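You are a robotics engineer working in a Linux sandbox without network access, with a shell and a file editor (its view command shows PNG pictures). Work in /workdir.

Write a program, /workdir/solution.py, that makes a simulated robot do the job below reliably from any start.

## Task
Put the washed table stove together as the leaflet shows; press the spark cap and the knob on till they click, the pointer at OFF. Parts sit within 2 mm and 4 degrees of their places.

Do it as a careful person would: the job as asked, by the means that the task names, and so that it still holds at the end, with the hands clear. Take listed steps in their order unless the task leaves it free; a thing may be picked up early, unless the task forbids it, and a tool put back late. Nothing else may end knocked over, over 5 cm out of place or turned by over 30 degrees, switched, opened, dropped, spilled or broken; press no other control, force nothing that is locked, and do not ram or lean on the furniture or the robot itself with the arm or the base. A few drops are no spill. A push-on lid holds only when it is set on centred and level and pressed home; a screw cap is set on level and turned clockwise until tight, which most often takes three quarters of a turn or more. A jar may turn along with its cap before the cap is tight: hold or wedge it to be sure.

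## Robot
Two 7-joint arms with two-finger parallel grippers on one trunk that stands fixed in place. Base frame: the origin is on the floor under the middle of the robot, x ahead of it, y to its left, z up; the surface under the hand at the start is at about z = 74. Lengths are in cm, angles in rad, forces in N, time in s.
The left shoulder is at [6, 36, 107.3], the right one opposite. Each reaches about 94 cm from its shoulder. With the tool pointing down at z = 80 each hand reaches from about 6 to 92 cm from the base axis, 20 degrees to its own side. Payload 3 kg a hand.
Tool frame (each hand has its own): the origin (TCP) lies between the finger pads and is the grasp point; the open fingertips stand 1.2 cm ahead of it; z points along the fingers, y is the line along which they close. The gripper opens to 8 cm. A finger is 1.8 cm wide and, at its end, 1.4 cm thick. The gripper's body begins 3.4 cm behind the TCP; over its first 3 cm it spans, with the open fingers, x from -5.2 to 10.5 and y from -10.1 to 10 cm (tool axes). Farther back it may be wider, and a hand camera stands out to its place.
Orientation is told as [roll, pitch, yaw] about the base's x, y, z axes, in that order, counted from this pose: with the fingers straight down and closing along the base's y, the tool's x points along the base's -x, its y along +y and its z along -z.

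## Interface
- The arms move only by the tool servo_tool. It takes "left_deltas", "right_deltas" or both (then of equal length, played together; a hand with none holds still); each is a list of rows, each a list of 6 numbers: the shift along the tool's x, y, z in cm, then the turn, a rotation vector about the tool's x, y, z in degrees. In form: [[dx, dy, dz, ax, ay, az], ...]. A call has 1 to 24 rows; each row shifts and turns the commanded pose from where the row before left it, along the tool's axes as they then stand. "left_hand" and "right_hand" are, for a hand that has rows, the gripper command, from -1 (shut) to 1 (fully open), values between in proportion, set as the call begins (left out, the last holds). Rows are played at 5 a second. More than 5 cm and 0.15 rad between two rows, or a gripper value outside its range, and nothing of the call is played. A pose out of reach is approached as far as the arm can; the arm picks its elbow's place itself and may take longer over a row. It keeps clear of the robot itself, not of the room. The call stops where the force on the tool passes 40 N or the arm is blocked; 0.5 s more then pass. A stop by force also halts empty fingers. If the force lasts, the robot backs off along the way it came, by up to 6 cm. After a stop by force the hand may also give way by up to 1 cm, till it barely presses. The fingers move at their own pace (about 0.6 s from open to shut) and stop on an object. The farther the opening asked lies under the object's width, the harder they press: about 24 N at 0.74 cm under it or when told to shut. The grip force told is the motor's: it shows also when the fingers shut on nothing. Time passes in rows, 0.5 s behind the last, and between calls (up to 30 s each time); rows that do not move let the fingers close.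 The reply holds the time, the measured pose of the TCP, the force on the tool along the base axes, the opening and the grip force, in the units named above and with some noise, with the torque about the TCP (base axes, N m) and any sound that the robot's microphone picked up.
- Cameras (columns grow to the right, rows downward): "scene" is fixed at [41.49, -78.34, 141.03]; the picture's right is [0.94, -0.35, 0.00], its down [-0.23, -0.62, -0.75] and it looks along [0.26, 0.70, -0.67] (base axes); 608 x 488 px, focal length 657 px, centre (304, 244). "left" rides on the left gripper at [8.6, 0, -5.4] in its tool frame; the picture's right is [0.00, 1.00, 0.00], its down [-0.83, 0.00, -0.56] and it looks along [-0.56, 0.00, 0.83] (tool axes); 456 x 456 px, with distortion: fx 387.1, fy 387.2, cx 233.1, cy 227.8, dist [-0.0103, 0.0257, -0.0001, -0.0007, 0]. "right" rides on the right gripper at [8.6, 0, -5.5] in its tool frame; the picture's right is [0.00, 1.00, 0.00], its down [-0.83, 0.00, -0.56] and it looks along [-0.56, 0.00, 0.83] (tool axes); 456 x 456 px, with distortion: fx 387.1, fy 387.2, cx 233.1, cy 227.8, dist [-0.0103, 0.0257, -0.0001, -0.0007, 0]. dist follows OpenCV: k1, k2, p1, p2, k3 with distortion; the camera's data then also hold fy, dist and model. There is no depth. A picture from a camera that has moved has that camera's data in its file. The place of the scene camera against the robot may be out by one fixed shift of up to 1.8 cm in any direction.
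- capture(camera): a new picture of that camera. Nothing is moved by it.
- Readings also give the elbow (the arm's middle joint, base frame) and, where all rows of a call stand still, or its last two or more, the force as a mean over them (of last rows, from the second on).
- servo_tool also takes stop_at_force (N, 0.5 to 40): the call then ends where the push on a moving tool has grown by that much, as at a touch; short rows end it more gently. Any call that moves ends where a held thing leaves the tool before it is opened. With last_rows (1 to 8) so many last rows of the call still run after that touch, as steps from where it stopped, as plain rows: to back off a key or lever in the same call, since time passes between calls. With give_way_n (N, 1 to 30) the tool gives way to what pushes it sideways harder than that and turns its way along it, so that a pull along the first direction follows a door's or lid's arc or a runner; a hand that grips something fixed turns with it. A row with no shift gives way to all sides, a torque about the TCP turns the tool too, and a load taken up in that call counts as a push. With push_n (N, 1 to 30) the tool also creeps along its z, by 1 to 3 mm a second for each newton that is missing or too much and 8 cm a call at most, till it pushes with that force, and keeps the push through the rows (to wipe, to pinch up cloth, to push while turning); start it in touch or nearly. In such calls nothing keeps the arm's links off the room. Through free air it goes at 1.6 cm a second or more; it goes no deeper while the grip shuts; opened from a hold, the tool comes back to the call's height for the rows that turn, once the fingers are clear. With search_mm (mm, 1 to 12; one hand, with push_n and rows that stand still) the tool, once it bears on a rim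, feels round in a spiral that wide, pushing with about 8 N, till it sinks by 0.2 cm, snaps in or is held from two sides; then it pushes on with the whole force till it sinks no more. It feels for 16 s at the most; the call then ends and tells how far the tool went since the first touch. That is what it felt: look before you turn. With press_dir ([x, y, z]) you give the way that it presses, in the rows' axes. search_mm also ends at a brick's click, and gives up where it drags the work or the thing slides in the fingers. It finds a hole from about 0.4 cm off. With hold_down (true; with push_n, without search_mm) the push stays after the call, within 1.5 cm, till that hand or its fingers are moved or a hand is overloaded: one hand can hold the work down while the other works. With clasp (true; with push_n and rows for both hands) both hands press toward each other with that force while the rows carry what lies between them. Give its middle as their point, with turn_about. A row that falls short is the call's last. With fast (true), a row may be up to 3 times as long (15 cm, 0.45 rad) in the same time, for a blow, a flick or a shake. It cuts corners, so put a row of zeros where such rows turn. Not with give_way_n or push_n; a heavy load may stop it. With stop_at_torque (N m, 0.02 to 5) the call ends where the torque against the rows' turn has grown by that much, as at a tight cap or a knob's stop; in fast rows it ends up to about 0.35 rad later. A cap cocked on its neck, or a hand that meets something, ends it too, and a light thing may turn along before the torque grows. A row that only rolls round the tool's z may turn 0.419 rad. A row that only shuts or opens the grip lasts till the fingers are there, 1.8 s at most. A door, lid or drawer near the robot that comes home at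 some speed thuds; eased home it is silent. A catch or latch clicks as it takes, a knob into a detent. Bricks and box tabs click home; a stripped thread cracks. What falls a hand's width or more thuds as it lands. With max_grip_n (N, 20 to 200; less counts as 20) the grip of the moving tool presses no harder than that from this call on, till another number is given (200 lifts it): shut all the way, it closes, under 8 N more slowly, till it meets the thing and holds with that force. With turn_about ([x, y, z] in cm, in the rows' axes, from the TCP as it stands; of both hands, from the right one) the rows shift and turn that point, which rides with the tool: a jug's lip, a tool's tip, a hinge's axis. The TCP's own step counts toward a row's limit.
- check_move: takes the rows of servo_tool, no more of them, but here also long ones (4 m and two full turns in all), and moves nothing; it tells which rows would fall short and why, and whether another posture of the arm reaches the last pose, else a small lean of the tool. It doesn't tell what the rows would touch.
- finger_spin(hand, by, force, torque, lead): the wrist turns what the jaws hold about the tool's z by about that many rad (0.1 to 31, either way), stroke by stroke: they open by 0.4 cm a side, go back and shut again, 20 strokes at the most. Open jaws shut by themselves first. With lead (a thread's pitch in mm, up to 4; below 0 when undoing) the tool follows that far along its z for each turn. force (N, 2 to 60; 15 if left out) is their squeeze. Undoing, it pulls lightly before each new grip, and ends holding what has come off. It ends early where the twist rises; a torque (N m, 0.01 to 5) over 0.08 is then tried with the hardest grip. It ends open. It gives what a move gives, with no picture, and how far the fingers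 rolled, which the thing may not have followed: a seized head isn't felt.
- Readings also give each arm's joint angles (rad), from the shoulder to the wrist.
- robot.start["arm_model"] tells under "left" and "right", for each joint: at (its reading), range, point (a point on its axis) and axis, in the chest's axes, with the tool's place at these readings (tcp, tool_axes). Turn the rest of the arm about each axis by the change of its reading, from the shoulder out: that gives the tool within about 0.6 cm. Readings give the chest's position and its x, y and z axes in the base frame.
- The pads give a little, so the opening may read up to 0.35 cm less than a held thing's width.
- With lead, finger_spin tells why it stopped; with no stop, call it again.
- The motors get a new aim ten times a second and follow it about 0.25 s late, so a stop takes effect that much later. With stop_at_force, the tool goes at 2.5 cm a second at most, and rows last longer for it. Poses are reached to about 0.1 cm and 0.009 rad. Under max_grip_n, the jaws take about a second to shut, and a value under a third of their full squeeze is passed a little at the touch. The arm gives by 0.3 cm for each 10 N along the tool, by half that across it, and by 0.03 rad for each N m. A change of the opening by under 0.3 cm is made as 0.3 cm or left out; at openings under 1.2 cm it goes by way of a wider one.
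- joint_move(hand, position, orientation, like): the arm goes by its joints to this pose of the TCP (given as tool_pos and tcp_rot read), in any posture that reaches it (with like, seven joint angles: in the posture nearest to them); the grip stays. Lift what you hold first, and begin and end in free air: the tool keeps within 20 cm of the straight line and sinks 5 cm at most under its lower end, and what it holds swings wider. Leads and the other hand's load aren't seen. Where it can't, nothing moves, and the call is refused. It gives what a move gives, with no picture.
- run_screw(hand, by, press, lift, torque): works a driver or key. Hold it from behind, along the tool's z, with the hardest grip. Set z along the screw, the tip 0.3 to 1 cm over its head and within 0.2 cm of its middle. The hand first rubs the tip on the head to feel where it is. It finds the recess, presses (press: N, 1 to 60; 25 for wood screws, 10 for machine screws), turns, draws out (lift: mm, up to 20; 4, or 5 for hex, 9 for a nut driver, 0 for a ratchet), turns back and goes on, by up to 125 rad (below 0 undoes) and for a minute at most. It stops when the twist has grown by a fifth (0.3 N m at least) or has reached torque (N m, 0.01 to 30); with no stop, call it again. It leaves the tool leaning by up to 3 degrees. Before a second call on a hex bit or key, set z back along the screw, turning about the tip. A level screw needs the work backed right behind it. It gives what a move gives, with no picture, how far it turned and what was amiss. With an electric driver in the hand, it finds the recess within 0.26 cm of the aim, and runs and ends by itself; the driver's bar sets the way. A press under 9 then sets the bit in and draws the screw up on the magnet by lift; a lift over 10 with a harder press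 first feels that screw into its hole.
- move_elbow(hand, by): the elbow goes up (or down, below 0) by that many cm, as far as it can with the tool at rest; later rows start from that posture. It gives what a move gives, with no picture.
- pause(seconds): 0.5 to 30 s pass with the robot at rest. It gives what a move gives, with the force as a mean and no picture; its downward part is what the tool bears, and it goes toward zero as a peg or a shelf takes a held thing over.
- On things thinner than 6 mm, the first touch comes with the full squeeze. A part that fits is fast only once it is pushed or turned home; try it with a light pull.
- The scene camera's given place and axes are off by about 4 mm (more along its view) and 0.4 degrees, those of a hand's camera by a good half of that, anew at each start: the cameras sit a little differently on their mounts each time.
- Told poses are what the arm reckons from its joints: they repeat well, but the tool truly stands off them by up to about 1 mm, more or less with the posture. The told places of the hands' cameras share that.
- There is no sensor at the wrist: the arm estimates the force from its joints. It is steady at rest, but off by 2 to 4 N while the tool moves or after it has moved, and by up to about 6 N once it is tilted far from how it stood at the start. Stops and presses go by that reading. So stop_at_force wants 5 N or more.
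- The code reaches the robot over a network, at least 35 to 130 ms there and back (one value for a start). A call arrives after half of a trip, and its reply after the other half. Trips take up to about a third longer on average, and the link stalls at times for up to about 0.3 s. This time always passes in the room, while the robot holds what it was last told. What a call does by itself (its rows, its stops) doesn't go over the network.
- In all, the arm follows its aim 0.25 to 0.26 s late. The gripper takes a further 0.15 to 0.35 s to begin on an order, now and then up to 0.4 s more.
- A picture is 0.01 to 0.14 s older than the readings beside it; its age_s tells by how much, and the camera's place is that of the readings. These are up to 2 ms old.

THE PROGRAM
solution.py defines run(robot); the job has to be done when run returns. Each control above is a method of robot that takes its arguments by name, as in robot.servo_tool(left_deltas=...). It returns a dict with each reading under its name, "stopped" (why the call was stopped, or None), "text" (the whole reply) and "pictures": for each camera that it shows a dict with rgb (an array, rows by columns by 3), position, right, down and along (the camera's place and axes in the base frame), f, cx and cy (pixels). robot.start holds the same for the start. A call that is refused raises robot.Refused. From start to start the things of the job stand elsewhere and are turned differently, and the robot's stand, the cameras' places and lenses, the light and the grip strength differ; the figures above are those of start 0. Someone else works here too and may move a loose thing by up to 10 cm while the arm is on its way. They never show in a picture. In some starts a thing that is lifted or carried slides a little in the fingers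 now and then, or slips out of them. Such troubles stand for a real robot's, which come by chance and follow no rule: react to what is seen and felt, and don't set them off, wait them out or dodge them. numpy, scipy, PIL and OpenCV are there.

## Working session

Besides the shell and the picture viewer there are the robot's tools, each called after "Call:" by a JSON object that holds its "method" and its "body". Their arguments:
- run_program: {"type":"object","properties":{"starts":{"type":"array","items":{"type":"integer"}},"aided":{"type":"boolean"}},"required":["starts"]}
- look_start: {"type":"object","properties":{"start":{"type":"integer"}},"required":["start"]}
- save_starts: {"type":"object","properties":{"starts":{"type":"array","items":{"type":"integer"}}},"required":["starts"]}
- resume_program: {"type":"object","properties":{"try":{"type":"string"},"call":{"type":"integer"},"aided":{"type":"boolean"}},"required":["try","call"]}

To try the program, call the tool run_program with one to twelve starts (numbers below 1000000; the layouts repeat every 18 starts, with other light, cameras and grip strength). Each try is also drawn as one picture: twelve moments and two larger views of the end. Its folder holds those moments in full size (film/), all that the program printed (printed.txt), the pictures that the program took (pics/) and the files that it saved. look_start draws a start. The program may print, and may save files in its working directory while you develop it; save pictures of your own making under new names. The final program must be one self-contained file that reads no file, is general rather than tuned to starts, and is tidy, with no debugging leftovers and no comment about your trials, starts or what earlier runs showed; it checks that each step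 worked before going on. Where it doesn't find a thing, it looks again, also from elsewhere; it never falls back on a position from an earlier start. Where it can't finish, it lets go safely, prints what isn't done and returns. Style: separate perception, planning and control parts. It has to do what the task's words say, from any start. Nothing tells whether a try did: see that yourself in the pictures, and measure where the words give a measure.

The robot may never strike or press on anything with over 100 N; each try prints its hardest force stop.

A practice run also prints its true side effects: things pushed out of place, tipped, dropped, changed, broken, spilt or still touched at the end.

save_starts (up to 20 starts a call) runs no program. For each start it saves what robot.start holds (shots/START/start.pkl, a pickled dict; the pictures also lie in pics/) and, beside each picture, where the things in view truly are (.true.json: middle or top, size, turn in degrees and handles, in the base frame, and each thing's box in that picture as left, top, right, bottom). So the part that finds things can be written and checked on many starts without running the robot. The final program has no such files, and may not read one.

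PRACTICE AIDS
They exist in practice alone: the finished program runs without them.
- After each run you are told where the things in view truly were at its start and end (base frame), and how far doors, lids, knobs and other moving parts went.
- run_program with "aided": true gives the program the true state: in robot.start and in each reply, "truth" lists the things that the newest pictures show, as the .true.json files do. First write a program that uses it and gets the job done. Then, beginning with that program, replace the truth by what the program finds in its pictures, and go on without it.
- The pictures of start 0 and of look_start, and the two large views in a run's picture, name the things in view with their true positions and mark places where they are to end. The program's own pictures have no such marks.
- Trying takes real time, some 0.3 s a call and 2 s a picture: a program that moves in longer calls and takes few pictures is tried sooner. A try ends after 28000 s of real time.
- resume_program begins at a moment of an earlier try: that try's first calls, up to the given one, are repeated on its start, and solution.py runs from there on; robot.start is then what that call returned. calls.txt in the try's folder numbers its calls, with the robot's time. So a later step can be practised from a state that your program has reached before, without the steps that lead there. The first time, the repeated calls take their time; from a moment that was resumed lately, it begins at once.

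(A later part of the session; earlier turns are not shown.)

```bash
cd /workdir && wc -l src/*.py && cat src/a_geometry.py src/b_things.py
```

```text
   202 src/a_geometry.py
   225 src/b_things.py
   651 src/c_perception.py
   369 src/d_planning.py
   690 src/e_control.py
  2137 total
"""Puts the table stove together with two arms, guided by the hand cameras.

The file has four parts: shapes, perception, planning and control.
Lengths are in cm. A pose is a 4 x 4 matrix; a part's origin is the middle of its foot.
"""
import copy
import itertools
from dataclasses import dataclass
from functools import cached_property

import cv2
import numpy as np
from scipy.optimize import least_squares
from scipy.spatial.transform import Rotation

# ======================================================================================
# Shapes
# ======================================================================================

UP = np.array([0.0, 0.0, 1.0])
YAWS = np.arange(24) * np.pi / 12


def pose_of(position=(0, 0, 0), turn=(0, 0, 0)):
    """A pose from a position and a rotation vector or matrix."""
    pose = np.eye(4)
    turn = np.asarray(turn, float)
    pose[:3, :3] = turn if turn.ndim == 2 else cv2.Rodrigues(turn)[0]
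    pose[:3, 3] = position
    return pose


def spin(angle):
    return pose_of(turn=(0, 0, angle))


def shifted(pose, shift):
    moved = pose.copy()
    moved[:3, 3] += shift
    return moved


def raised(pose, height):
    return shifted(pose, (0, 0, height))


def nudged(pose, change):
    """The pose shifted and turned about its own origin, along its parent's axes."""
    return pose_of(pose[:3, 3] + change[:3], cv2.Rodrigues(change[3:6])[0] @ pose[:3, :3])


def inverse(pose):
    return pose_of(-pose[:3, 3] @ pose[:3, :3], pose[:3, :3].T)


def carry(pose, points):
    return np.asarray(points, float) @ pose[:3, :3].T + pose[:3, 3]


def turn_between(start, end):
    """The rotation vector, in the parent's axes, that turns one pose into the other."""
    return Rotation.from_matrix(end[:3, :3] @ start[:3, :3].T).as_rotvec()


def heading(pose):
    return np.arctan2(pose[1, 0], pose[0, 0])


def tilt_of(pose):
    return np.arccos(np.clip(pose[2, 2], -1, 1))


def is_tipped(pose):
    return tilt_of(pose) > 0.5


def is_near(pose, other, distance, angle):
    return np.linalg.norm((pose - other)[:3, 3]) < distance and np.linalg.norm(turn_between(pose, other)) < angle


def wrapped(angle, period=2 * np.pi):
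    return (angle + period / 2) % period - period / 2


def unit(vectors):
    return vectors / np.maximum(np.linalg.norm(vectors, axis=-1, keepdims=True), 1e-9)


def circle(radius, height, count):
    angles = np.arange(count) * 2 * np.pi / count
    return np.stack([radius * np.cos(angles), radius * np.sin(angles), np.full(count, height)], 1)


class Shape:
    """A rigid thing made of turned pieces and boxes, with the edges that pictures show of it."""

    def __init__(self):
        self.points, self.tangents = np.zeros((0, 3)), np.zeros((0, 3))
        self.bands = np.zeros((0, 6))  # axis x, y; then radius and height at either end
        self.columns = []
        self.boxes = []

    def _add(self, points, tangents):
        self.points = np.vstack([self.points, points])
        self.tangents = np.vstack([self.tangents, tangents])

    def turned(self, profile, edges, at=(0, 0)):
        """Adds a turned piece; edges lists the profile's corners that show as circles."""
        for index in edges:
            radius, height = profile[index]
            ring = circle(radius, height, int(24 + 12 * radius))
            self._add(ring + [*at, 0], np.cross(UP, ring) / radius)
        for low, high in zip(profile, profile[1:]):
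            self.bands = np.vstack([self.bands, [*at, *low, *high]])
            if high[1] - low[1] > 0.6 and abs(high[0] - low[0]) < 0.15:
                self.columns.append((*at, *low, *high))
        return self

    def line(self, start, end, spacing=0.35):
        start, end = np.array(start, float), np.array(end, float)
        count = max(1, int(np.linalg.norm(end - start) / spacing))
        points = start + (np.arange(count)[:, None] + 0.5) / count * (end - start)
        self._add(points, np.tile(unit(end - start), (count, 1)))
        return self

    def box(self, low, high, frame=np.eye(4), edges=""):
        """Adds a box; edges names the axes along which its edges show."""
        low, high = np.minimum(low, high), np.maximum(low, high)
        self.boxes.append((inverse(frame), low, high))
        for axis in ("xyz".index(letter) for letter in edges):
            for corner in itertools.product(*zip(low, high)):
                if corner[axis] == low[axis]:
                    end = np.where(np.arange(3) == axis, high, corner)
                    self.line(carry(frame, corner), carry(frame, end))
        return self

    @cached_property
    def skin(self):
        """Points all over the shape's surface."""
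        spacing = 0.7

        def steps(start, end):
            return np.linspace(start, end, int(np.linalg.norm(end - start) / spacing) + 2)

        points = []
        for band in self.bands:
            for radius, height in steps(band[2:4], band[4:]):
                points.append(circle(radius, height, int(7 * radius / spacing) + 1) + [*band[:2], 0])
        for frame, low, high in self.boxes:
            grid = np.stack(np.meshgrid(*map(steps, low, high)), -1).reshape(-1, 3)
            points.append(carry(inverse(frame), grid[((grid == low) | (grid == high)).any(1)]))
        return np.vstack(points)

    def hides(self, points, eye):
        """Which of the points the shape hides from the eye, all in the shape's frame."""
        rays = unit(eye - points)
        hidden = np.zeros(len(points), bool)
        with np.errstate(divide="ignore", invalid="ignore"):
            if len(self.bands):
                hidden |= self._bands_hit(points, rays)
            for frame, low, high in self.boxes:
                start, way = carry(frame, points), rays @ frame[:3, :3].T
                first, second = (low - start) / way, (high - start) / way
                enter, leave = np.minimum(first, second).max(1), np.maximum(first, second).min(1)
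                hidden |= leave > np.maximum(enter, 0) + 0.03
        return hidden

    def _bands_hit(self, points, rays):
        ax, ay, r0, z0, r1, z1 = self.bands.T
        x, y, z = points[:, :1] - ax, points[:, 1:2] - ay, points[:, 2:]
        dx, dy, dz = rays[:, :1], rays[:, 1:2], rays[:, 2:]
        flat = z0 == z1
        t = (z0 - z) / dz
        radius = np.hypot(x + t * dx, y + t * dy)
        hit = flat & (t > 0.03) & ((radius - r0) * (radius - r1) < 0)
        slope = (r1 - r0) / np.where(flat, 1, z1 - z0)
        here, growth = r0 + slope * (z - z0), slope * dz
        a, b = dx ** 2 + dy ** 2 - growth ** 2, x * dx + y * dy - here * growth
        root = np.sqrt(b ** 2 - a * (x ** 2 + y ** 2 - here ** 2))
        for t in ((-b - root) / a, (-b + root) / a):
            hit |= ~flat & (t > 0.03) & ((z + t * dz - z0) * (z + t * dz - z1) < 0)
        return hit.any(1)

    def outline(self, eye):
        """The edge points that the eye sees and their directions, in the shape's frame."""
        points, tangents = [self.points], [self.tangents]
        for x, y, r0, z0, r1, z1 in self.columns:
            towards = eye[:2] - (x, y)
            distance = np.linalg.norm(towards)
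            if distance < 1.5 * r0:
                continue
            count = int((z1 - z0) / 0.2)
            share = (np.arange(count)[:, None] + 0.5) / count
            for side in (-1, 1):
                angle = np.arctan2(towards[1], towards[0]) + side * np.arccos(r0 / distance)
                ends = np.array([[x + (r + 0.002) * np.cos(angle), y + (r + 0.002) * np.sin(angle), z]
                                 for r, z in ((r0, z0), (r1, z1))])
                points.append(ends[0] + share * (ends[1] - ends[0]))
                tangents.append(np.tile(unit(ends[1] - ends[0]), (count, 1)))
        points, tangents = np.vstack(points), np.vstack(tangents)
        seen = ~self.hides(points, eye)
        return points[seen], tangents[seen]


# The stove's frame lies on its plate under the burner, with x pointing away from the controls.
TABLE = 74.0
PLATE_HEIGHT = 5.0
PLATE = np.array([(-15.7, -10.4), (9.2, 10.4)])
WORKTOP = np.array([(-23, -44), (30, 44)])
SOCKETS = tuple(itertools.product((-5.5, 5.5), repeat=2))
SPINDLE = (-11.8, -5.2)
SPARK_STEM = (-12.0, 5.8)
OFF = np.pi


def stove_shape():
    shape = Shape().box((*PLATE[0], -PLATE_HEIGHT), (*PLATE[1], -0.02))
    for place in SOCKETS:
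        shape.turned([(0.9, 0), (0.9, 0.48), (0.7, 0.48), (0.55, 0.33), (0.55, 0)], [0, 1, 3, 4], place)
    shape.turned([(2.3, 0), (2.3, 1.04), (2.15, 1.2), (1.79, 1.2), (1.64, 1.04), (1.64, 0)], range(6))
    shape.turned([(0.8, 0), (0.8, 0.54), (0.64, 0.7), (0.28, 0.7), (0.28, 1.93), (0.2, 2.0), (0, 2.0)],
                 [0, 1, 2, 3, 5], SPINDLE)
    return shape.turned([(0.4, 0), (0.4, 1.1), (0.31, 1.2), (0, 1.2)], [0, 1, 2], SPARK_STEM)


def lies_in(area, places, margin=0.0):
    return np.all((area[0] + margin < places[..., :2]) & (places[..., :2] < area[1] - margin), axis=-1)


def floors_of(stove):
    """The heights of the table and of the plate."""
    return stove[2, 3] - PLATE_HEIGHT, stove[2, 3]


def floor_at(stove, place):
    """The height of the table or the plate at that place; None beyond the worktop."""
    place = carry(inverse(stove), place)
    return floors_of(stove)[int(lies_in(PLATE, place))] if lies_in(WORKTOP, place) else None


def support_shape():
    shape = Shape().turned([(7.39, 1.9), (8.18, 1.9), (8.18, 2.7), (7.39, 2.7), (7.39, 1.9)], range(4))
    for quarter in range(4):
        arm = spin(np.pi / 4 + quarter * np.pi / 2)
        shape.box((3.0, -0.3, 5.1), (8.2, 0.3, 6.08), arm, "xyz")
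        shape.box((7.37, -0.31, 2.7), (8.2, 0.31, 5.1), arm, "z")
        shape.turned([(0.3, 0), (0.4, 0.1), (0.4, 1.9)], [], carry(arm, (7.78, 0, 0))[:2])
    return shape


def bare_knob_shape():
    profile = [(0, 1.2), (0.36, 1.2), (0.36, 0), (2.01, 0), (1.95, 1.94), (1.79, 2.15), (0, 2.15)]
    return Shape().turned(profile, [2, 3, 5])


def knob_shape():
    """Its white pointer runs along x."""
    shape = bare_knob_shape()
    for side in (-0.17, 0.17):
        shape.line((0.2, side, 2.18), (2.0, side, 2.18), 0.15).line((2.0, side, 0.52), (2.0, side, 2.18), 0.15)
    return shape.box((0.2, -0.17, 0.52), (2.0, 0.17, 2.18))


def leaflet_shape():
    """A card that leans back over its flat base; its frame lies under the middle of its front edge."""
    sheet = pose_of(turn=(0, 0.288, 0))
    shape = Shape().box((0, -21, 0), (12.9, 21, 0.2)).box((0.02, -21, 0), (0.22, 21, 30.6), sheet)
    for side in (-21, -20, -10, 0, 10, 20, 21):
        shape.line(*carry(sheet, [(0, side, 0.65), (0, side, 27.45)]), spacing=1.0)
    for height in (0.65, 10.1, 18.8, 27.45):
        shape.line(*carry(sheet, [(0, -20, height), (0, 20, height)]), spacing=1.0)
    return shape


STOVE = stove_shape()
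BARE_KNOB = bare_knob_shape()
DISC_TOP = Shape().turned([(1.89, 0.62), (1.89, 1.12), (1.0, 1.19), (0, 1.22)], [1])  # all that shows in the ring
LEAFLET = leaflet_shape()
LEAFLET_DEPTH = 12.9
# In the leaflet's frame: a window sill stands out from the wall to the left of it.
SILL = Shape().box((8.2, 0, 21), (8.9, 65, 27)).box((8.9, 0, 21), (LEAFLET_DEPTH, 65, 21.5))
FAR_EDGE = Shape().line((0, -40, 0), (0, 40, 0), spacing=0.5)
WALL_GAP = 1.6  # between the worktop's far edge and the wall


@dataclass(frozen=True)
class Grip:
    """How a part is taken. Parts wider than the jaws are held from inside, by spreading."""
    tip: float           # height of the fingertips over the part's foot
    ready: float         # the opening before it is taken
    width: float         # the opening that reads while it is held
    free: float          # the opening that lets it go
    offset: float = 0.0  # distance of the grasp from the part's axis, along the closing line
    leans: bool = True   # whether the part keeps its attitude in a leaning hand

    @property
    def inside(self):
        return self.ready < self.width

    @property
    def hold(self):
        return self.width + 1.6 if self.inside else 0.0

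    def holds_at(self, opening):
        return abs(opening - self.width) < min(0.4, 0.6 * self.width)


@dataclass(frozen=True, eq=False)
class Part:
    name: str
    shape: Shape
    radius: float
    height: float
    colour: str
    face: tuple          # radius and height of a circle on its top face
    rims: tuple          # radii and heights of the circles by which it is found
    grip: Grip
    seat: tuple          # the place of its foot in the stove's frame
    entry: float         # how far over its seat it meets what takes it
    fall: float = 0.0    # how far over its seat the fingers have to let it go
    period: float = 0.0  # the turn after which it looks the same; 0 if it is round
    clicks: bool = False
    tilts: tuple = ()    # the tilts at which a small part can come to lie after a fall
    wall: Grip = None    # how a wide part is taken to be turned over

    @property
    def bare_shape(self):
        """Its shape without what shows how it is turned about its axis, if it is round otherwise."""
        return BARE_KNOB if self is KNOB else self.shape

    def has_tipped(self, pose):
        """Whether it has to be stood up before it can be taken as usual."""
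        return pose[2, 2] < 0 if self.wall else bool(self.tilts) and is_tipped(pose)

    def grip_of(self, grasp):
        """How the tool holds it from that pose in the part's frame."""
        return self.wall if self.wall and np.hypot(*grasp[:2, 3]) > 2 else self.grip

    def way_in(self, pose):
        """The direction from which the hand comes to take it."""
        return UP if self.has_tipped(pose) else pose[:3, 2]

    def middle(self, pose):
        return carry(pose, self.height / 2 * UP)

    def lowest(self, pose):
        """The height of its lowest point in that pose."""
        radii, heights = self.shape.bands[:, 2:].reshape(-1, 2).T
        return pose[2, 3] + (heights * pose[2, 2] - radii * np.sin(tilt_of(pose))).min()

    def lying(self, tilt):
        """Its pose when it lies at that tilt with its middle over the origin."""
        pose = pose_of(turn=(0, tilt, 0)) @ pose_of((0, 0, -self.height / 2))
        return raised(pose, -self.lowest(pose))

    @property
    def touch(self):
        """The radius and height at which fingertips can rest on it."""
        return self.face if self.radius > 2.5 and self is not BODY else (0.0, self.height)

    @property
    def home(self):
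        """Its pose in the stove's frame when it is fitted."""
        return pose_of(self.seat, (0, 0, OFF if self is KNOB else 0))


DISH = Part(
    "spill dish",
    Shape().turned([(2.38, 0), (6.58, 0), (6.58, 1.37), (6.28, 1.37), (6.28, 0.25), (2.38, 0.25), (2.38, 0)],
                   range(6)),
    6.6, 1.37, "blue", (4.3, 0.25), ((6.58, 1.37), (6.58, 0), (2.38, 0.25)),
    Grip(tip=0.6, ready=2.4, width=0.23, free=1.5, offset=6.43, leans=False), (0, 0, 0), 1.2)
BODY = Part(
    "burner body",
    Shape().turned([(1.56, 0), (1.56, 1.1), (4.18, 1.1), (4.18, 1.62), (2.69, 1.62), (2.69, 1.92), (2.54, 2.07),
                    (2.35, 2.07), (2.35, 1.62), (1.3, 1.62), (1.3, 2.92), (0.97, 2.92), (0.85, 2.8), (0.85, 0)],
                   range(2, 13)),
    4.2, 2.92, "grey", (3.4, 1.62), ((4.18, 1.62), (2.6, 2.0), (1.3, 2.92), (0.85, 2.85)),
    Grip(tip=2.2, ready=4.5, width=2.5, free=3.6), (0, 0, 0.1), 1.1)
SMALL_CROWN = Part(
    "small crown",
    Shape().turned([(0, 0), (0.65, 0), (0.77, 0.12), (0.77, 1.0), (1.65, 1.0), (1.65, 2.0), (0.98, 2.0), (0.87, 1.9),
                    (0.87, 1.3), (0, 1.3)], [1, 3, 4, 5, 6, 7, 8]),
    1.65, 2.0, "brass", (1.3, 2.0), ((1.65, 2.0), (1.65, 1.0), (0.9, 1.95)),
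    Grip(tip=0.85, ready=5.4, width=3.22, free=4.4), (0, 0, 2.0), 1.0, tilts=(np.pi / 4, np.pi / 2, np.pi))
DISC = Part(
    "flame disc",
    Shape().turned([(0, 0), (0.8, 0), (0.8, 0.62), (1.89, 0.62), (1.89, 1.12), (1.0, 1.19), (0, 1.22)], [1, 2, 3, 4]),
    1.9, 1.22, "black", (1.1, 1.2), ((1.89, 1.11), (1.89, 0.63)),
    Grip(tip=0.3, ready=5.8, width=3.69, free=4.9), (0, 0, 3.4), 0.6, tilts=(np.pi / 2, np.pi))
LARGE_CROWN = Part(
    "large crown",
    Shape().turned([(2.78, 0), (4.18, 0), (4.18, 1.5), (2.88, 1.5), (2.78, 1.4), (2.78, 0)], range(5)),
    4.2, 1.5, "brass", (3.5, 1.5), ((4.18, 1.5), (4.18, 0), (2.82, 1.45)),
    Grip(tip=1.0, ready=1.3, width=2.85, free=1.9, leans=False), (0, 0, 1.7), 0.1, fall=2.05,
    wall=Grip(tip=0.25, ready=3.4, width=1.5, free=3.2, offset=3.45))
RING = Part(
    "flame ring",
    Shape().turned([(2.38, 0), (2.7, 0), (2.7, 0.62), (4.4, 0.62), (4.4, 0.97), (2.37, 1.12), (2.38, 0)], [0, 3, 4, 5]),
    4.4, 1.12, "black", (3.3, 1.1), ((4.4, 0.97), (4.4, 0.63), (2.38, 1.12)),
    Grip(tip=0.7, ready=0.7, width=1.9, free=0.9, leans=False), (0, 0, 2.58), 0.3, fall=1.45,
    wall=Grip(tip=0.2, ready=3.8, width=2.05, free=3.6, offset=3.3))
SUPPORT = Part(
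    "pan support", support_shape(),
    8.2, 6.08, "black", (7.8, 2.7), ((7.39, 2.7), (8.18, 2.7), (8.18, 1.9), (7.39, 1.9)),
    Grip(tip=4.9, ready=2.0, width=3.5, free=2.2), (0, 0, 0), 0.5, period=np.pi / 2)
BEZEL = Part(
    "bezel",
    Shape().turned([(0.88, 0), (2.62, 0), (2.6, 0.43), (2.4, 0.63), (0.88, 0.63), (0.88, 0)], range(5)),
    2.6, 0.63, "chrome", (1.6, 0.63), ((2.6, 0.43), (2.6, 0), (2.4, 0.63), (0.87, 0.63)),
    Grip(tip=0.14, ready=7.0, width=5.04, free=6.3), (*SPINDLE, 0), 0.7, tilts=(np.pi / 2, np.pi))
CAP = Part(
    "spark cap",
    Shape().turned([(0, 0.9), (0.48, 0.9), (0.48, 0), (1.1, 0), (1.1, 1.4), (0.9, 1.6), (0, 1.6)], range(2, 6)),
    1.1, 1.6, "red", (0.5, 1.6), ((1.1, 1.4), (1.1, 0)),
    Grip(tip=0.6, ready=4.4, width=2.11, free=3.4), (*SPARK_STEM, 0.3), 0.9, clicks=True,
    tilts=(np.pi / 2, np.pi))
KNOB = Part(
    "knob", knob_shape(),
    2.0, 2.15, "black", (1.2, 2.15), ((1.87, 2.05), (2.0, 0)),
    Grip(tip=0.7, ready=6.0, width=3.9, free=5.1), (*SPINDLE, 0.8), 1.2, period=2 * np.pi, clicks=True,
    tilts=(np.pi / 2, np.pi))

LEAFLET_ORDER = (DISH, BODY, SMALL_CROWN, DISC, LARGE_CROWN, RING, SUPPORT, BEZEL, CAP, KNOB)
UNDERSIDES = {part: Shape().turned([(radius, 0), (radius, 0.62)], [0, 1])
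              for part, radius in ((DISC, 0.8), (RING, 2.7))}
RESTS_ON = {SMALL_CROWN: BODY, DISC: SMALL_CROWN, LARGE_CROWN: BODY, RING: LARGE_CROWN}
```

```bash
cd /workdir && cat src/d_planning.py
```

```text
# ======================================================================================
# Planning
# ======================================================================================

FINGERS_DOWN = np.diag([-1.0, 1.0, -1.0, 1.0])
UPPER_ARM, FOREARM = 32.7, 39.3
FINGERTIP = 1.2
FINGER = 1.35
CAMERA_PLACE, CAMERA_AXIS = np.array([8.6, 0, -5.45]), np.array([-0.56, 0, 0.83])
HAND_BOXES = np.array([
    [(-1.7, -10.2, -12.6), (1.7, 10.2, -3.4)],  # body
    [(-2.5, -6.0, -12.6), (2.5, 6.0, -3.4)],
    [(-5.2, -1.7, -12.6), (3.2, 1.7, -4.3)],
    [(2.0, -1.4, -10.5), (10.9, 1.4, -5.6)],    # camera
    [(7.0, -1.4, -6.0), (9.7, 1.4, -4.5)],
    [(-5.1, -2.2, -29.0), (5.1, 2.2, -10.0)],   # wrist
    [(-2.2, -5.1, -29.0), (2.2, 5.1, -10.0)],
    [(-4.0, -4.0, -29.0), (4.0, 4.0, -10.0)],
    [(-3.0, -9.0, -16.0), (3.0, 9.0, -10.0)],
])
LEAST_GAP = 0.45
HOVER, SEAT_HOVER = 2.8, 4.5
LEAN_LIMITS = (-0.85, 0.52)  # the hand's back and its camera meet the table beyond these
TURNING_OVER = (-1.35, 0.52)  # a flat part cannot rest on its edge, so it is let go from a little higher up
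APART = pose_of((0, 0, -10))  # how far a hand stands back before and after a hand-over
DRAWS = np.array([(-8.0, 0, 0), (-6, -5, 0), (-6, 5, 0), (0, -6, 0), (0, 6, 0), (-4, 0, 0)])


def hand_pose(position, yaw, lean=0.0, roll=0.0):
    """At yaw 0 the camera is on the robot's side; a positive lean points the fingers away from it."""
    return shifted(spin(yaw) @ pose_of(turn=(roll, -lean, 0)) @ FINGERS_DOWN, position)


def finger_boxes(opening):
    return np.array([np.sort([(-0.95, side * opening / 2, back), (0.95, side * (opening / 2 + thick), front)], 0)
                     for side in (-1, 1)
                     for back, front, thick in ((-0.1, FINGERTIP, 1.4), (-1.4, -0.1, 1.95), (-3.4, -1.4, 2.5))])


def corners_of(boxes):
    return np.array([corner for low, high in boxes for corner in itertools.product(*zip(low, high))])


def box_gap(points, boxes):
    outside = np.maximum(np.maximum(boxes[:, None, 0] - points, points - boxes[:, None, 1]), 0)
    return np.sqrt((outside ** 2).sum(2).min(initial=100))


class Room:
    """What the hands keep clear of. The fingers, but not the hand, may touch the thing that is handled."""

    def __init__(self, floor, front, wall, things, handled=()):
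        self.floor, self.front, self.wall, self.things = floor, front, wall, things
        self.points, self.handled = (
            np.vstack([np.zeros((0, 3))] + [carry(pose, shape.skin) for shape, pose in group])
            for group in (things, handled))

    def handling(self, shape, pose):
        return Room(self.floor, self.front, self.wall, self.things, [(shape, pose)])

    def points_near(self, low, high):
        return self.points[((self.points > low - 3) & (self.points < high + 3)).all(1)]

    def part_gap(self, part, pose):
        """The distance of the drum that holds the part from the other things."""
        middle, size = pose[:3, 3], part.radius + part.height
        local = carry(inverse(pose), self.points_near(middle - size, middle + size))
        beside = np.maximum(np.hypot(local[:, 0], local[:, 1]) - part.radius, 0)
        beyond = np.maximum(np.maximum(-local[:, 2], local[:, 2] - part.height), 0)
        return np.hypot(beside, beyond).min(initial=10)

    def openness(self, place):
        """How much room there is about the place, up to the table's edge; flat things take less of it."""
        x, y, z = (self.points - place).T
        return min((np.hypot(x, y) + 3 * np.maximum(3.5 - z, 0)).min(), 0.7 * (place[0] - self.front), 13)

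    def gap(self, tool, opening, load=None, landing=False):
        """The hand's distance from everything. Landing fingers may come as near as they like from above."""
        fingers = finger_boxes(opening)
        hand_corners, finger_corners = carry(tool, corners_of(HAND_BOXES)), carry(tool, corners_of(fingers))
        low, high = (end(np.vstack([hand_corners, finger_corners]), axis=0) for end in (np.min, np.max))
        near = self.points_near(low, high)
        gaps = [self.wall - high[0], hand_corners[:, 2].min() - self.floor,
                box_gap(carry(inverse(tool), np.vstack([near, self.handled])), HAND_BOXES)]
        if landing:
            near = near[near[:, 2] > finger_corners[:, 2].min()]
        else:
            gaps.append(low[2] - self.floor)
        gaps.append((2 if landing else 1) * box_gap(carry(inverse(tool), near), fingers))
        if load:
            part, in_hand = load
            gaps += [self.part_gap(part, tool @ in_hand), (tool @ in_hand)[2, 3] - self.floor]
        return min(gaps)


class Reach:
    """What one arm can do: its wrist lies behind the tool and beside its axis."""

    def __init__(self, shoulder, roll_range):
        self.shoulder, self.roll_range = shoulder, roll_range
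        self.rest = hand_pose((38, 1.25 * shoulder[1], 102), 0)
        self.missed = []  # poses that it set out for and did not get to

    def bearing(self, position):
        return np.arctan2(position[1] - self.shoulder[1], position[0] - self.shoulder[0])

    def to_wrist(self, tool):
        axis = tool[:3, 2]
        way = tool[:3, 3] - 20.7 * axis - self.shoulder
        return way - 8.8 * unit(way - (way @ axis) * axis)

    def allows(self, tool, care):
        """Whether the arm spans the pose, clear of the other arm at rest, and without its wrist flipping over."""
        way = self.to_wrist(tool)
        stretch = np.linalg.norm(way)
        from_other = carry(tool, [(0, 0, 0), (0, 0, -25)])[:, :2] - self.rest[:2, 3] * (1, -1)
        if not 22 + care < stretch < 71.6 - 0.4 * care or np.hypot(*from_other.T).min() < 23 + care:
            return False
        in_line = np.arccos((FOREARM ** 2 + stretch ** 2 - UPPER_ARM ** 2) / (2 * FOREARM * stretch)) + 0.21
        return np.arccos(tool[:3, 2] @ way / stretch) > in_line + 0.1 * care or -tool[2, 2] > np.cos(0.06)

    def attitude(self, tool):
        """The tool's tilt as a rotation vector, and its yaw as the wrist has to turn to get there."""
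        upright = tool @ FINGERS_DOWN
        tilt = unit(np.cross(UP, upright[:3, 2])) * tilt_of(upright)
        middle = self.bearing(tool[:3, 3]) + np.mean(self.roll_range)
        return tilt, middle + wrapped(heading(pose_of(turn=-tilt) @ upright) - middle)

    def effort(self, tool):
        """How awkward the pose is; infinite if it is out of reach."""
        tilt, yaw = self.attitude(tool)
        roll, stretch = yaw - self.bearing(tool[:3, 3]), np.linalg.norm(self.to_wrist(tool))
        if not self.allows(tool, 1) or not self.roll_range[0] + 0.2 < roll < self.roll_range[1] - 0.2:
            return np.inf
        return 0.25 * (abs(roll) + abs(yaw)) + 14 * np.linalg.norm(tilt) + 0.03 * stretch + 0.4 * max(stretch - 68, 0) \
            + 10 * sum(is_near(tool, pose, 8, 0.4) for pose in self.missed)

    def steps(self, start, end, stride, turn=0.135):
        """Poses at even steps from after the start up to the end."""
        (tilt, yaw), (end_tilt, end_yaw) = self.attitude(start), self.attitude(end)
        shift = end[:3, 3] - start[:3, 3]
        angle = np.hypot(end_yaw - yaw, np.linalg.norm(end_tilt - tilt)) * (1 + 0.3 * np.linalg.norm(end_tilt - tilt))
        count = int(max(np.linalg.norm(shift) / stride, angle / turn)) + 1
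        return [shifted(pose_of(turn=tilt + share * (end_tilt - tilt)) @ hand_pose(0, yaw + share * (end_yaw - yaw)),
                        start[:3, 3] + share * shift) for share in np.arange(1, count + 1) / count]


def easiest(options, penalty):
    """Of options given as (effort, choice), the one with the least effort plus penalty, and that sum."""
    best, least = None, np.inf
    for effort, choice in sorted(options, key=lambda option: option[0]):
        if effort >= least:
            break
        total = effort + penalty(choice)
        if total < least:
            best, least = choice, total
    return best, least


def crowding(room, tool, opening, rise, way=UP):
    """A penalty for coming down onto the pose close to other things; infinite if the hand does not fit."""
    gap = room.gap(tool, opening, landing=True)
    for height in (rise / 2, rise):
        if gap > LEAST_GAP:
            gap = min(gap, room.gap(shifted(tool, height * way), opening, landing=True))
    return np.inf if gap < LEAST_GAP else 3 * max(1 / gap - 0.5, 0)


def plan_view(reach, room, target, distance, attitudes, load=None):
    """A pose from which the camera looks at the target, at the first attitude that is free."""
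    for attitude in attitudes:
        tool = hand_pose(0, *attitude)
        eye = target - distance * tool[:3, :3] @ CAMERA_AXIS
        tool = shifted(tool, eye - tool[:3, :3] @ CAMERA_PLACE)
        if np.isfinite(reach.effort(tool)) and room.gap(tool, 8, load) > 2.5:
            return tool
    return None


def fingertip_depth(lean):
    """How far under the TCP the fingertips reach."""
    return FINGERTIP * np.cos(lean) + 0.9 * abs(np.sin(lean))


def hover_height(part):
    return max(part.height - part.grip.tip, 0) + HOVER


def grasp_on(part, turn, lean, flank, rise):
    """The tool's pose in the part's frame."""
    return spin(turn) @ hand_pose((0, flank * part.grip.offset, part.grip.tip + rise + fingertip_depth(lean)), 0, lean)


def plan_setting(reach, room, part, in_hand, place):
    """The tool's pose for setting the held part down at a place, and the effort of it."""
    room, grip = room.handling(part.shape, place), part.grip_of(inverse(in_hand))
    tools = [place @ spin(turn) @ inverse(in_hand) for turn in np.arange(0, 6.2, part.period or YAWS[1])]
    return easiest([(reach.effort(tool), tool) for tool in tools],
                   lambda tool: crowding(room, tool, max(grip.free, grip.width), SEAT_HOVER))


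def lined_up(tool, in_hand, place, period):
    """The tool's pose, turned as little as may be, that brings the held part exactly to the place."""
    turn = heading(inverse(place) @ tool @ in_hand)
    return place @ spin(turn - wrapped(turn, period) if period else turn) @ inverse(in_hand)


def plan_grasp(reaches, room, part, pose, place):
    """The arm and the grasp with which the part can be taken where it is and set down at the place."""
    turns = np.pi / 4 + np.arange(4) * np.pi / 2 if part is SUPPORT else YAWS
    leans = (0, 0.12, -0.12, 0.24, -0.24, 0.36) if part.grip.leans or is_tipped(pose) else (0,)
    flanks = (1, -1) if part.grip.offset else (1,)
    rises = (0, part.height - part.grip.tip - 0.45) if part.tilts else (0,)
    grasps = [(grasp_on(part, *choice), choice[-1]) for choice in itertools.product(turns, leans, flanks, rises)]
    around = room.handling(part.shape, pose)

    def penalty(choice):
        side, grasp = choice
        opening = max(part.grip.ready, part.grip.width)
        taking = crowding(around, pose @ grasp, opening, hover_height(part), part.way_in(pose))
        if not np.isfinite(taking):
            return taking
        return taking + 1.5 * plan_setting(reaches[side], room, part, inverse(grasp), place)[1] - 1.5

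    return easiest([(reaches[side].effort(pose @ grasp) + 1.5 + 30 * rise, (side, grasp))
                    for side in reaches for grasp, rise in grasps], penalty)[0]


def righting_lean(part, in_hand):
    """The hand's lean that brings the held part as near to upright as the table allows."""
    limits = TURNING_OVER if part in (DISC, BEZEL) else LEAN_LIMITS
    if abs(in_hand[1, 2]) > 0.6 or (part.wall and in_hand[2, 2] > 0):
        return 0.0
    return np.clip(np.arctan2(-in_hand[0, 2], -in_hand[2, 2]), *limits)


def plan_put_downs(reach, room, part, in_hand, places):
    """Yields poses of the tool that set the held part down at a free one of the places, the most upright first."""
    places = sorted((place for place in places if room.part_gap(part, raised(place, 0.3)) > 0.5),
                    key=lambda place: -room.openness(place[:3, 3]))
    for lean in righting_lean(part, in_hand) * np.array([1, 0.7, 0]):
        hand = hand_pose(0, 0, lean)
        pose, back = hand @ in_hand, carry(hand, corners_of(HAND_BOXES))[:, 2].min()
        footing = pose_of((*part.middle(pose)[:2], min(part.lowest(pose), -fingertip_depth(lean) - 0.1, back - 0.5)))
        for place in places:
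            tool, _ = plan_setting(reach, room, part, inverse(hand) @ footing, place)
            if tool is not None:
                yield tool


def plan_righting(reaches, room, part, pose):
    """The arm and the grasp with which a tipped part can be turned farthest back, or at least be taken away."""
    middle, options = carry(pose, (part.height + part.grip.tip) / 2 * UP), []
    lies_along = np.arctan2(pose[1, 2], pose[0, 2])
    yaws = [(yaw, 0) for yaw in YAWS] if tilt_of(pose) > 2.8 else \
        [(lies_along + quarter * np.pi / 2 + aside, aside) for quarter in range(4) for aside in (0, 0.25, -0.25)]
    for side, (yaw, aside), lean, rise in itertools.product(reaches, yaws, np.linspace(*LEAN_LIMITS, 9), (0, 0.6)):
        tool = hand_pose(middle, yaw, lean)
        tool = raised(tool, max(part.lowest(pose) + 0.2 + fingertip_depth(lean) - middle[2], 0))
        in_hand = inverse(shifted(tool, -rise * tool[:3, 2])) @ pose
        then = righting_lean(part, in_hand)
        left_over = tilt_of(hand_pose(0, 0, then) @ in_hand)
        effort = reaches[side].effort(tool) + 12 * abs(then) + 50 * left_over + 20 * (abs(aside) + rise)
        options.append((effort, (side, inverse(in_hand))))
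    around = room.handling(part.shape, pose)
    return easiest(options, lambda choice: crowding(around, pose @ choice[1], part.grip.ready, hover_height(part)))[0]


def plan_wall_grasp(reaches, room, part, pose):
    """The arm and the grasp with which a wide part that lies upside down is taken by its wall."""
    grip, over = part.wall, pose_of(part.height * UP, (np.pi, 0, 0))
    grasps = [over @ spin(turn) @ hand_pose((0, flank * grip.offset, grip.tip + FINGERTIP), 0)
              for turn in YAWS for flank in (1, -1)]
    around = room.handling(part.shape, pose)
    return easiest([(reaches[side].effort(pose @ grasp), (side, grasp)) for side in reaches for grasp in grasps],
                   lambda choice: crowding(around, pose @ choice[1], grip.ready, hover_height(part)))[0]


def plan_hand_over(giver, taker, stove, part, in_hand):
    """The poses in which the giving and the taking hand face each other, level, on opposite walls of the part."""
    giving = hand_pose(0, np.sign(giver.shoulder[1]) * np.pi / 2, -np.pi / 2)
    giving = shifted(giving, -part.middle(giving @ in_hand))
    places = [pose_of((stove[0, 3] - back, 0, stove[2, 3] + 13)) for back in (4, 8, 12, 16)]
    return min(((place @ giving, place @ spin(np.pi) @ giving) for place in places),
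               key=lambda poses: giver.effort(poses[0]) + taker.effort(poses[1]))


def drawing_hands():
    """Poses of the open hand, about a point that one fingertip touches while the other stays level or higher."""
    tips = np.array([(x, y, FINGERTIP) for x in (-0.9, 0.9) for y in (4.1, 5.2)])
    tilts = [(0, 0, 0)] + [turn for size in (0.3, 0.45, 0.6, 0.67, 0.75) for turn in circle(size, 0, 12)]
    for tilt, yaw, finger in itertools.product(tilts, YAWS, (-1, 1)):
        tool = pose_of(turn=tilt) @ hand_pose(0, yaw)
        corners = carry(tool, tips * (1, finger, 1))
        if finger * tool[2, 1] < 0.02:
            yield shifted(tool, -corners[corners[:, 2] < corners[:, 2].min() + 0.12].mean(0))


def is_wedged(stove, part, pose):
    """Whether a small part has slid into the dish and under the burner body's flange."""
    x, y, z = carry(inverse(stove) @ pose, part.shape.skin).T
    return bool(part.tilts) and np.any((np.hypot(x, y) < BODY.radius - 0.2) & (z < 1.2))


def free_draws(room, stove, part, pose):
    """The shifts by which the part can be drawn along; a wedged one comes out over the dish's rim."""
    if is_wedged(stove, part, pose):
        return [3.5 * unit((pose - stove)[:3, 3] * (1, 1, 0))]
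    return [shift for shift in DRAWS if floor_at(stove, pose[:3, 3] + 1.5 * shift) == floor_at(stove, pose[:3, 3])
            and min(room.part_gap(part, shifted(pose, share * shift)) for share in (0.25, 0.5, 0.75, 1)) > 0.3]


def plan_draw(reaches, room, stove, part, pose):
    """The arm, its open hand's pose and the shift by which a fingertip can draw the part aside."""
    radius, height = part.touch
    spot = part.middle(pose) + (-radius, 0, 0)
    spot[2] = carry(pose, part.shape.skin)[:, 2].max() if is_tipped(pose) else pose[2, 3] + height
    tools = [shifted(tool, spot) for tool in drawing_hands()]
    options = [(reaches[side].effort(tool), (side, tool)) for side in reaches for tool in tools]

    def penalty(choice):
        first = crowding(room, choice[1], 8, HOVER)
        return first if np.isinf(first) else first + sum(crowding(room, shifted(choice[1], share * shift), 8, HOVER)
                                                         for share in (0.5, 1))

    for shift in free_draws(room, stove, part, pose):
        choice = easiest(options, penalty)[0]
        if choice:
            return *choice, shift
    return None


def plan_touch(reaches, nearby, room, part, pose):
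    """The arm, best the one nearby, and the upright hand's pose and opening with both fingertips on the part."""
    radius, height = part.touch
    opening = max(2 * radius - FINGER, 0)
    tools = [hand_pose(carry(pose, (0, 0, height)) + FINGERTIP * UP, yaw) for yaw in YAWS]
    options = [(reaches[side].effort(tool) + (side != nearby) + 20 * radius * abs(tool[:3, 1] @ pose[:3, 2]),
                (side, tool, opening)) for side in reaches for tool in tools]
    return easiest(options, lambda choice: crowding(room, raised(choice[1], 0.1), opening, HOVER))[0]


def plan_route(reach, room, start, end, opening, load=None):
    """Waypoints that lift the hand and take it across as low as is safe, and those that bring it in from there."""
    def clear(waypoints, margin):
        return all(reach.allows(pose, 0) and room.gap(pose, opening, load) >= margin
                   for first, second in zip(waypoints, waypoints[1:])
                   for pose in reach.steps(first, second, max(2 * margin, 0.8)))

    def ways_out(pose, care):
        margin = care * min(0.8 * room.gap(pose, opening, load), 0.8)
        for back, aside in ((0, 0), (7, 0), (0, -5), (0, 5), (14, 0), (7, -7), (7, 7), (16, -7), (16, 7), (24, 0)):
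            bend = shifted(pose, (0, aside, 0))
            way = [pose] + [bend] * bool(aside) + [shifted(bend, (-back, 0, 0))] * bool(back)
            if clear(way, margin):
                yield way, margin

    for care in (1, 0.4):
        pairs = itertools.product(ways_out(start, care), list(ways_out(end, care)))
        for (out, out_margin), (back, back_margin) in sorted(pairs, key=lambda pair: len(pair[0][0] + pair[1][0])):
            for lift in (0, 1.5, 3, 5, 7, 9, 12, 16):
                level = max(out[-1][2, 3], back[-1][2, 3]) + lift
                first, last = (raised(pose, level - pose[2, 3]) for pose in (out[-1], back[-1]))
                if clear([first, last], 0.5 + 0.8 * care) and clear([out[-1], first], out_margin) \
                        and clear([back[-1], last], back_margin):
                    return out[1:] + [first, last], back[::-1]
    return None
```

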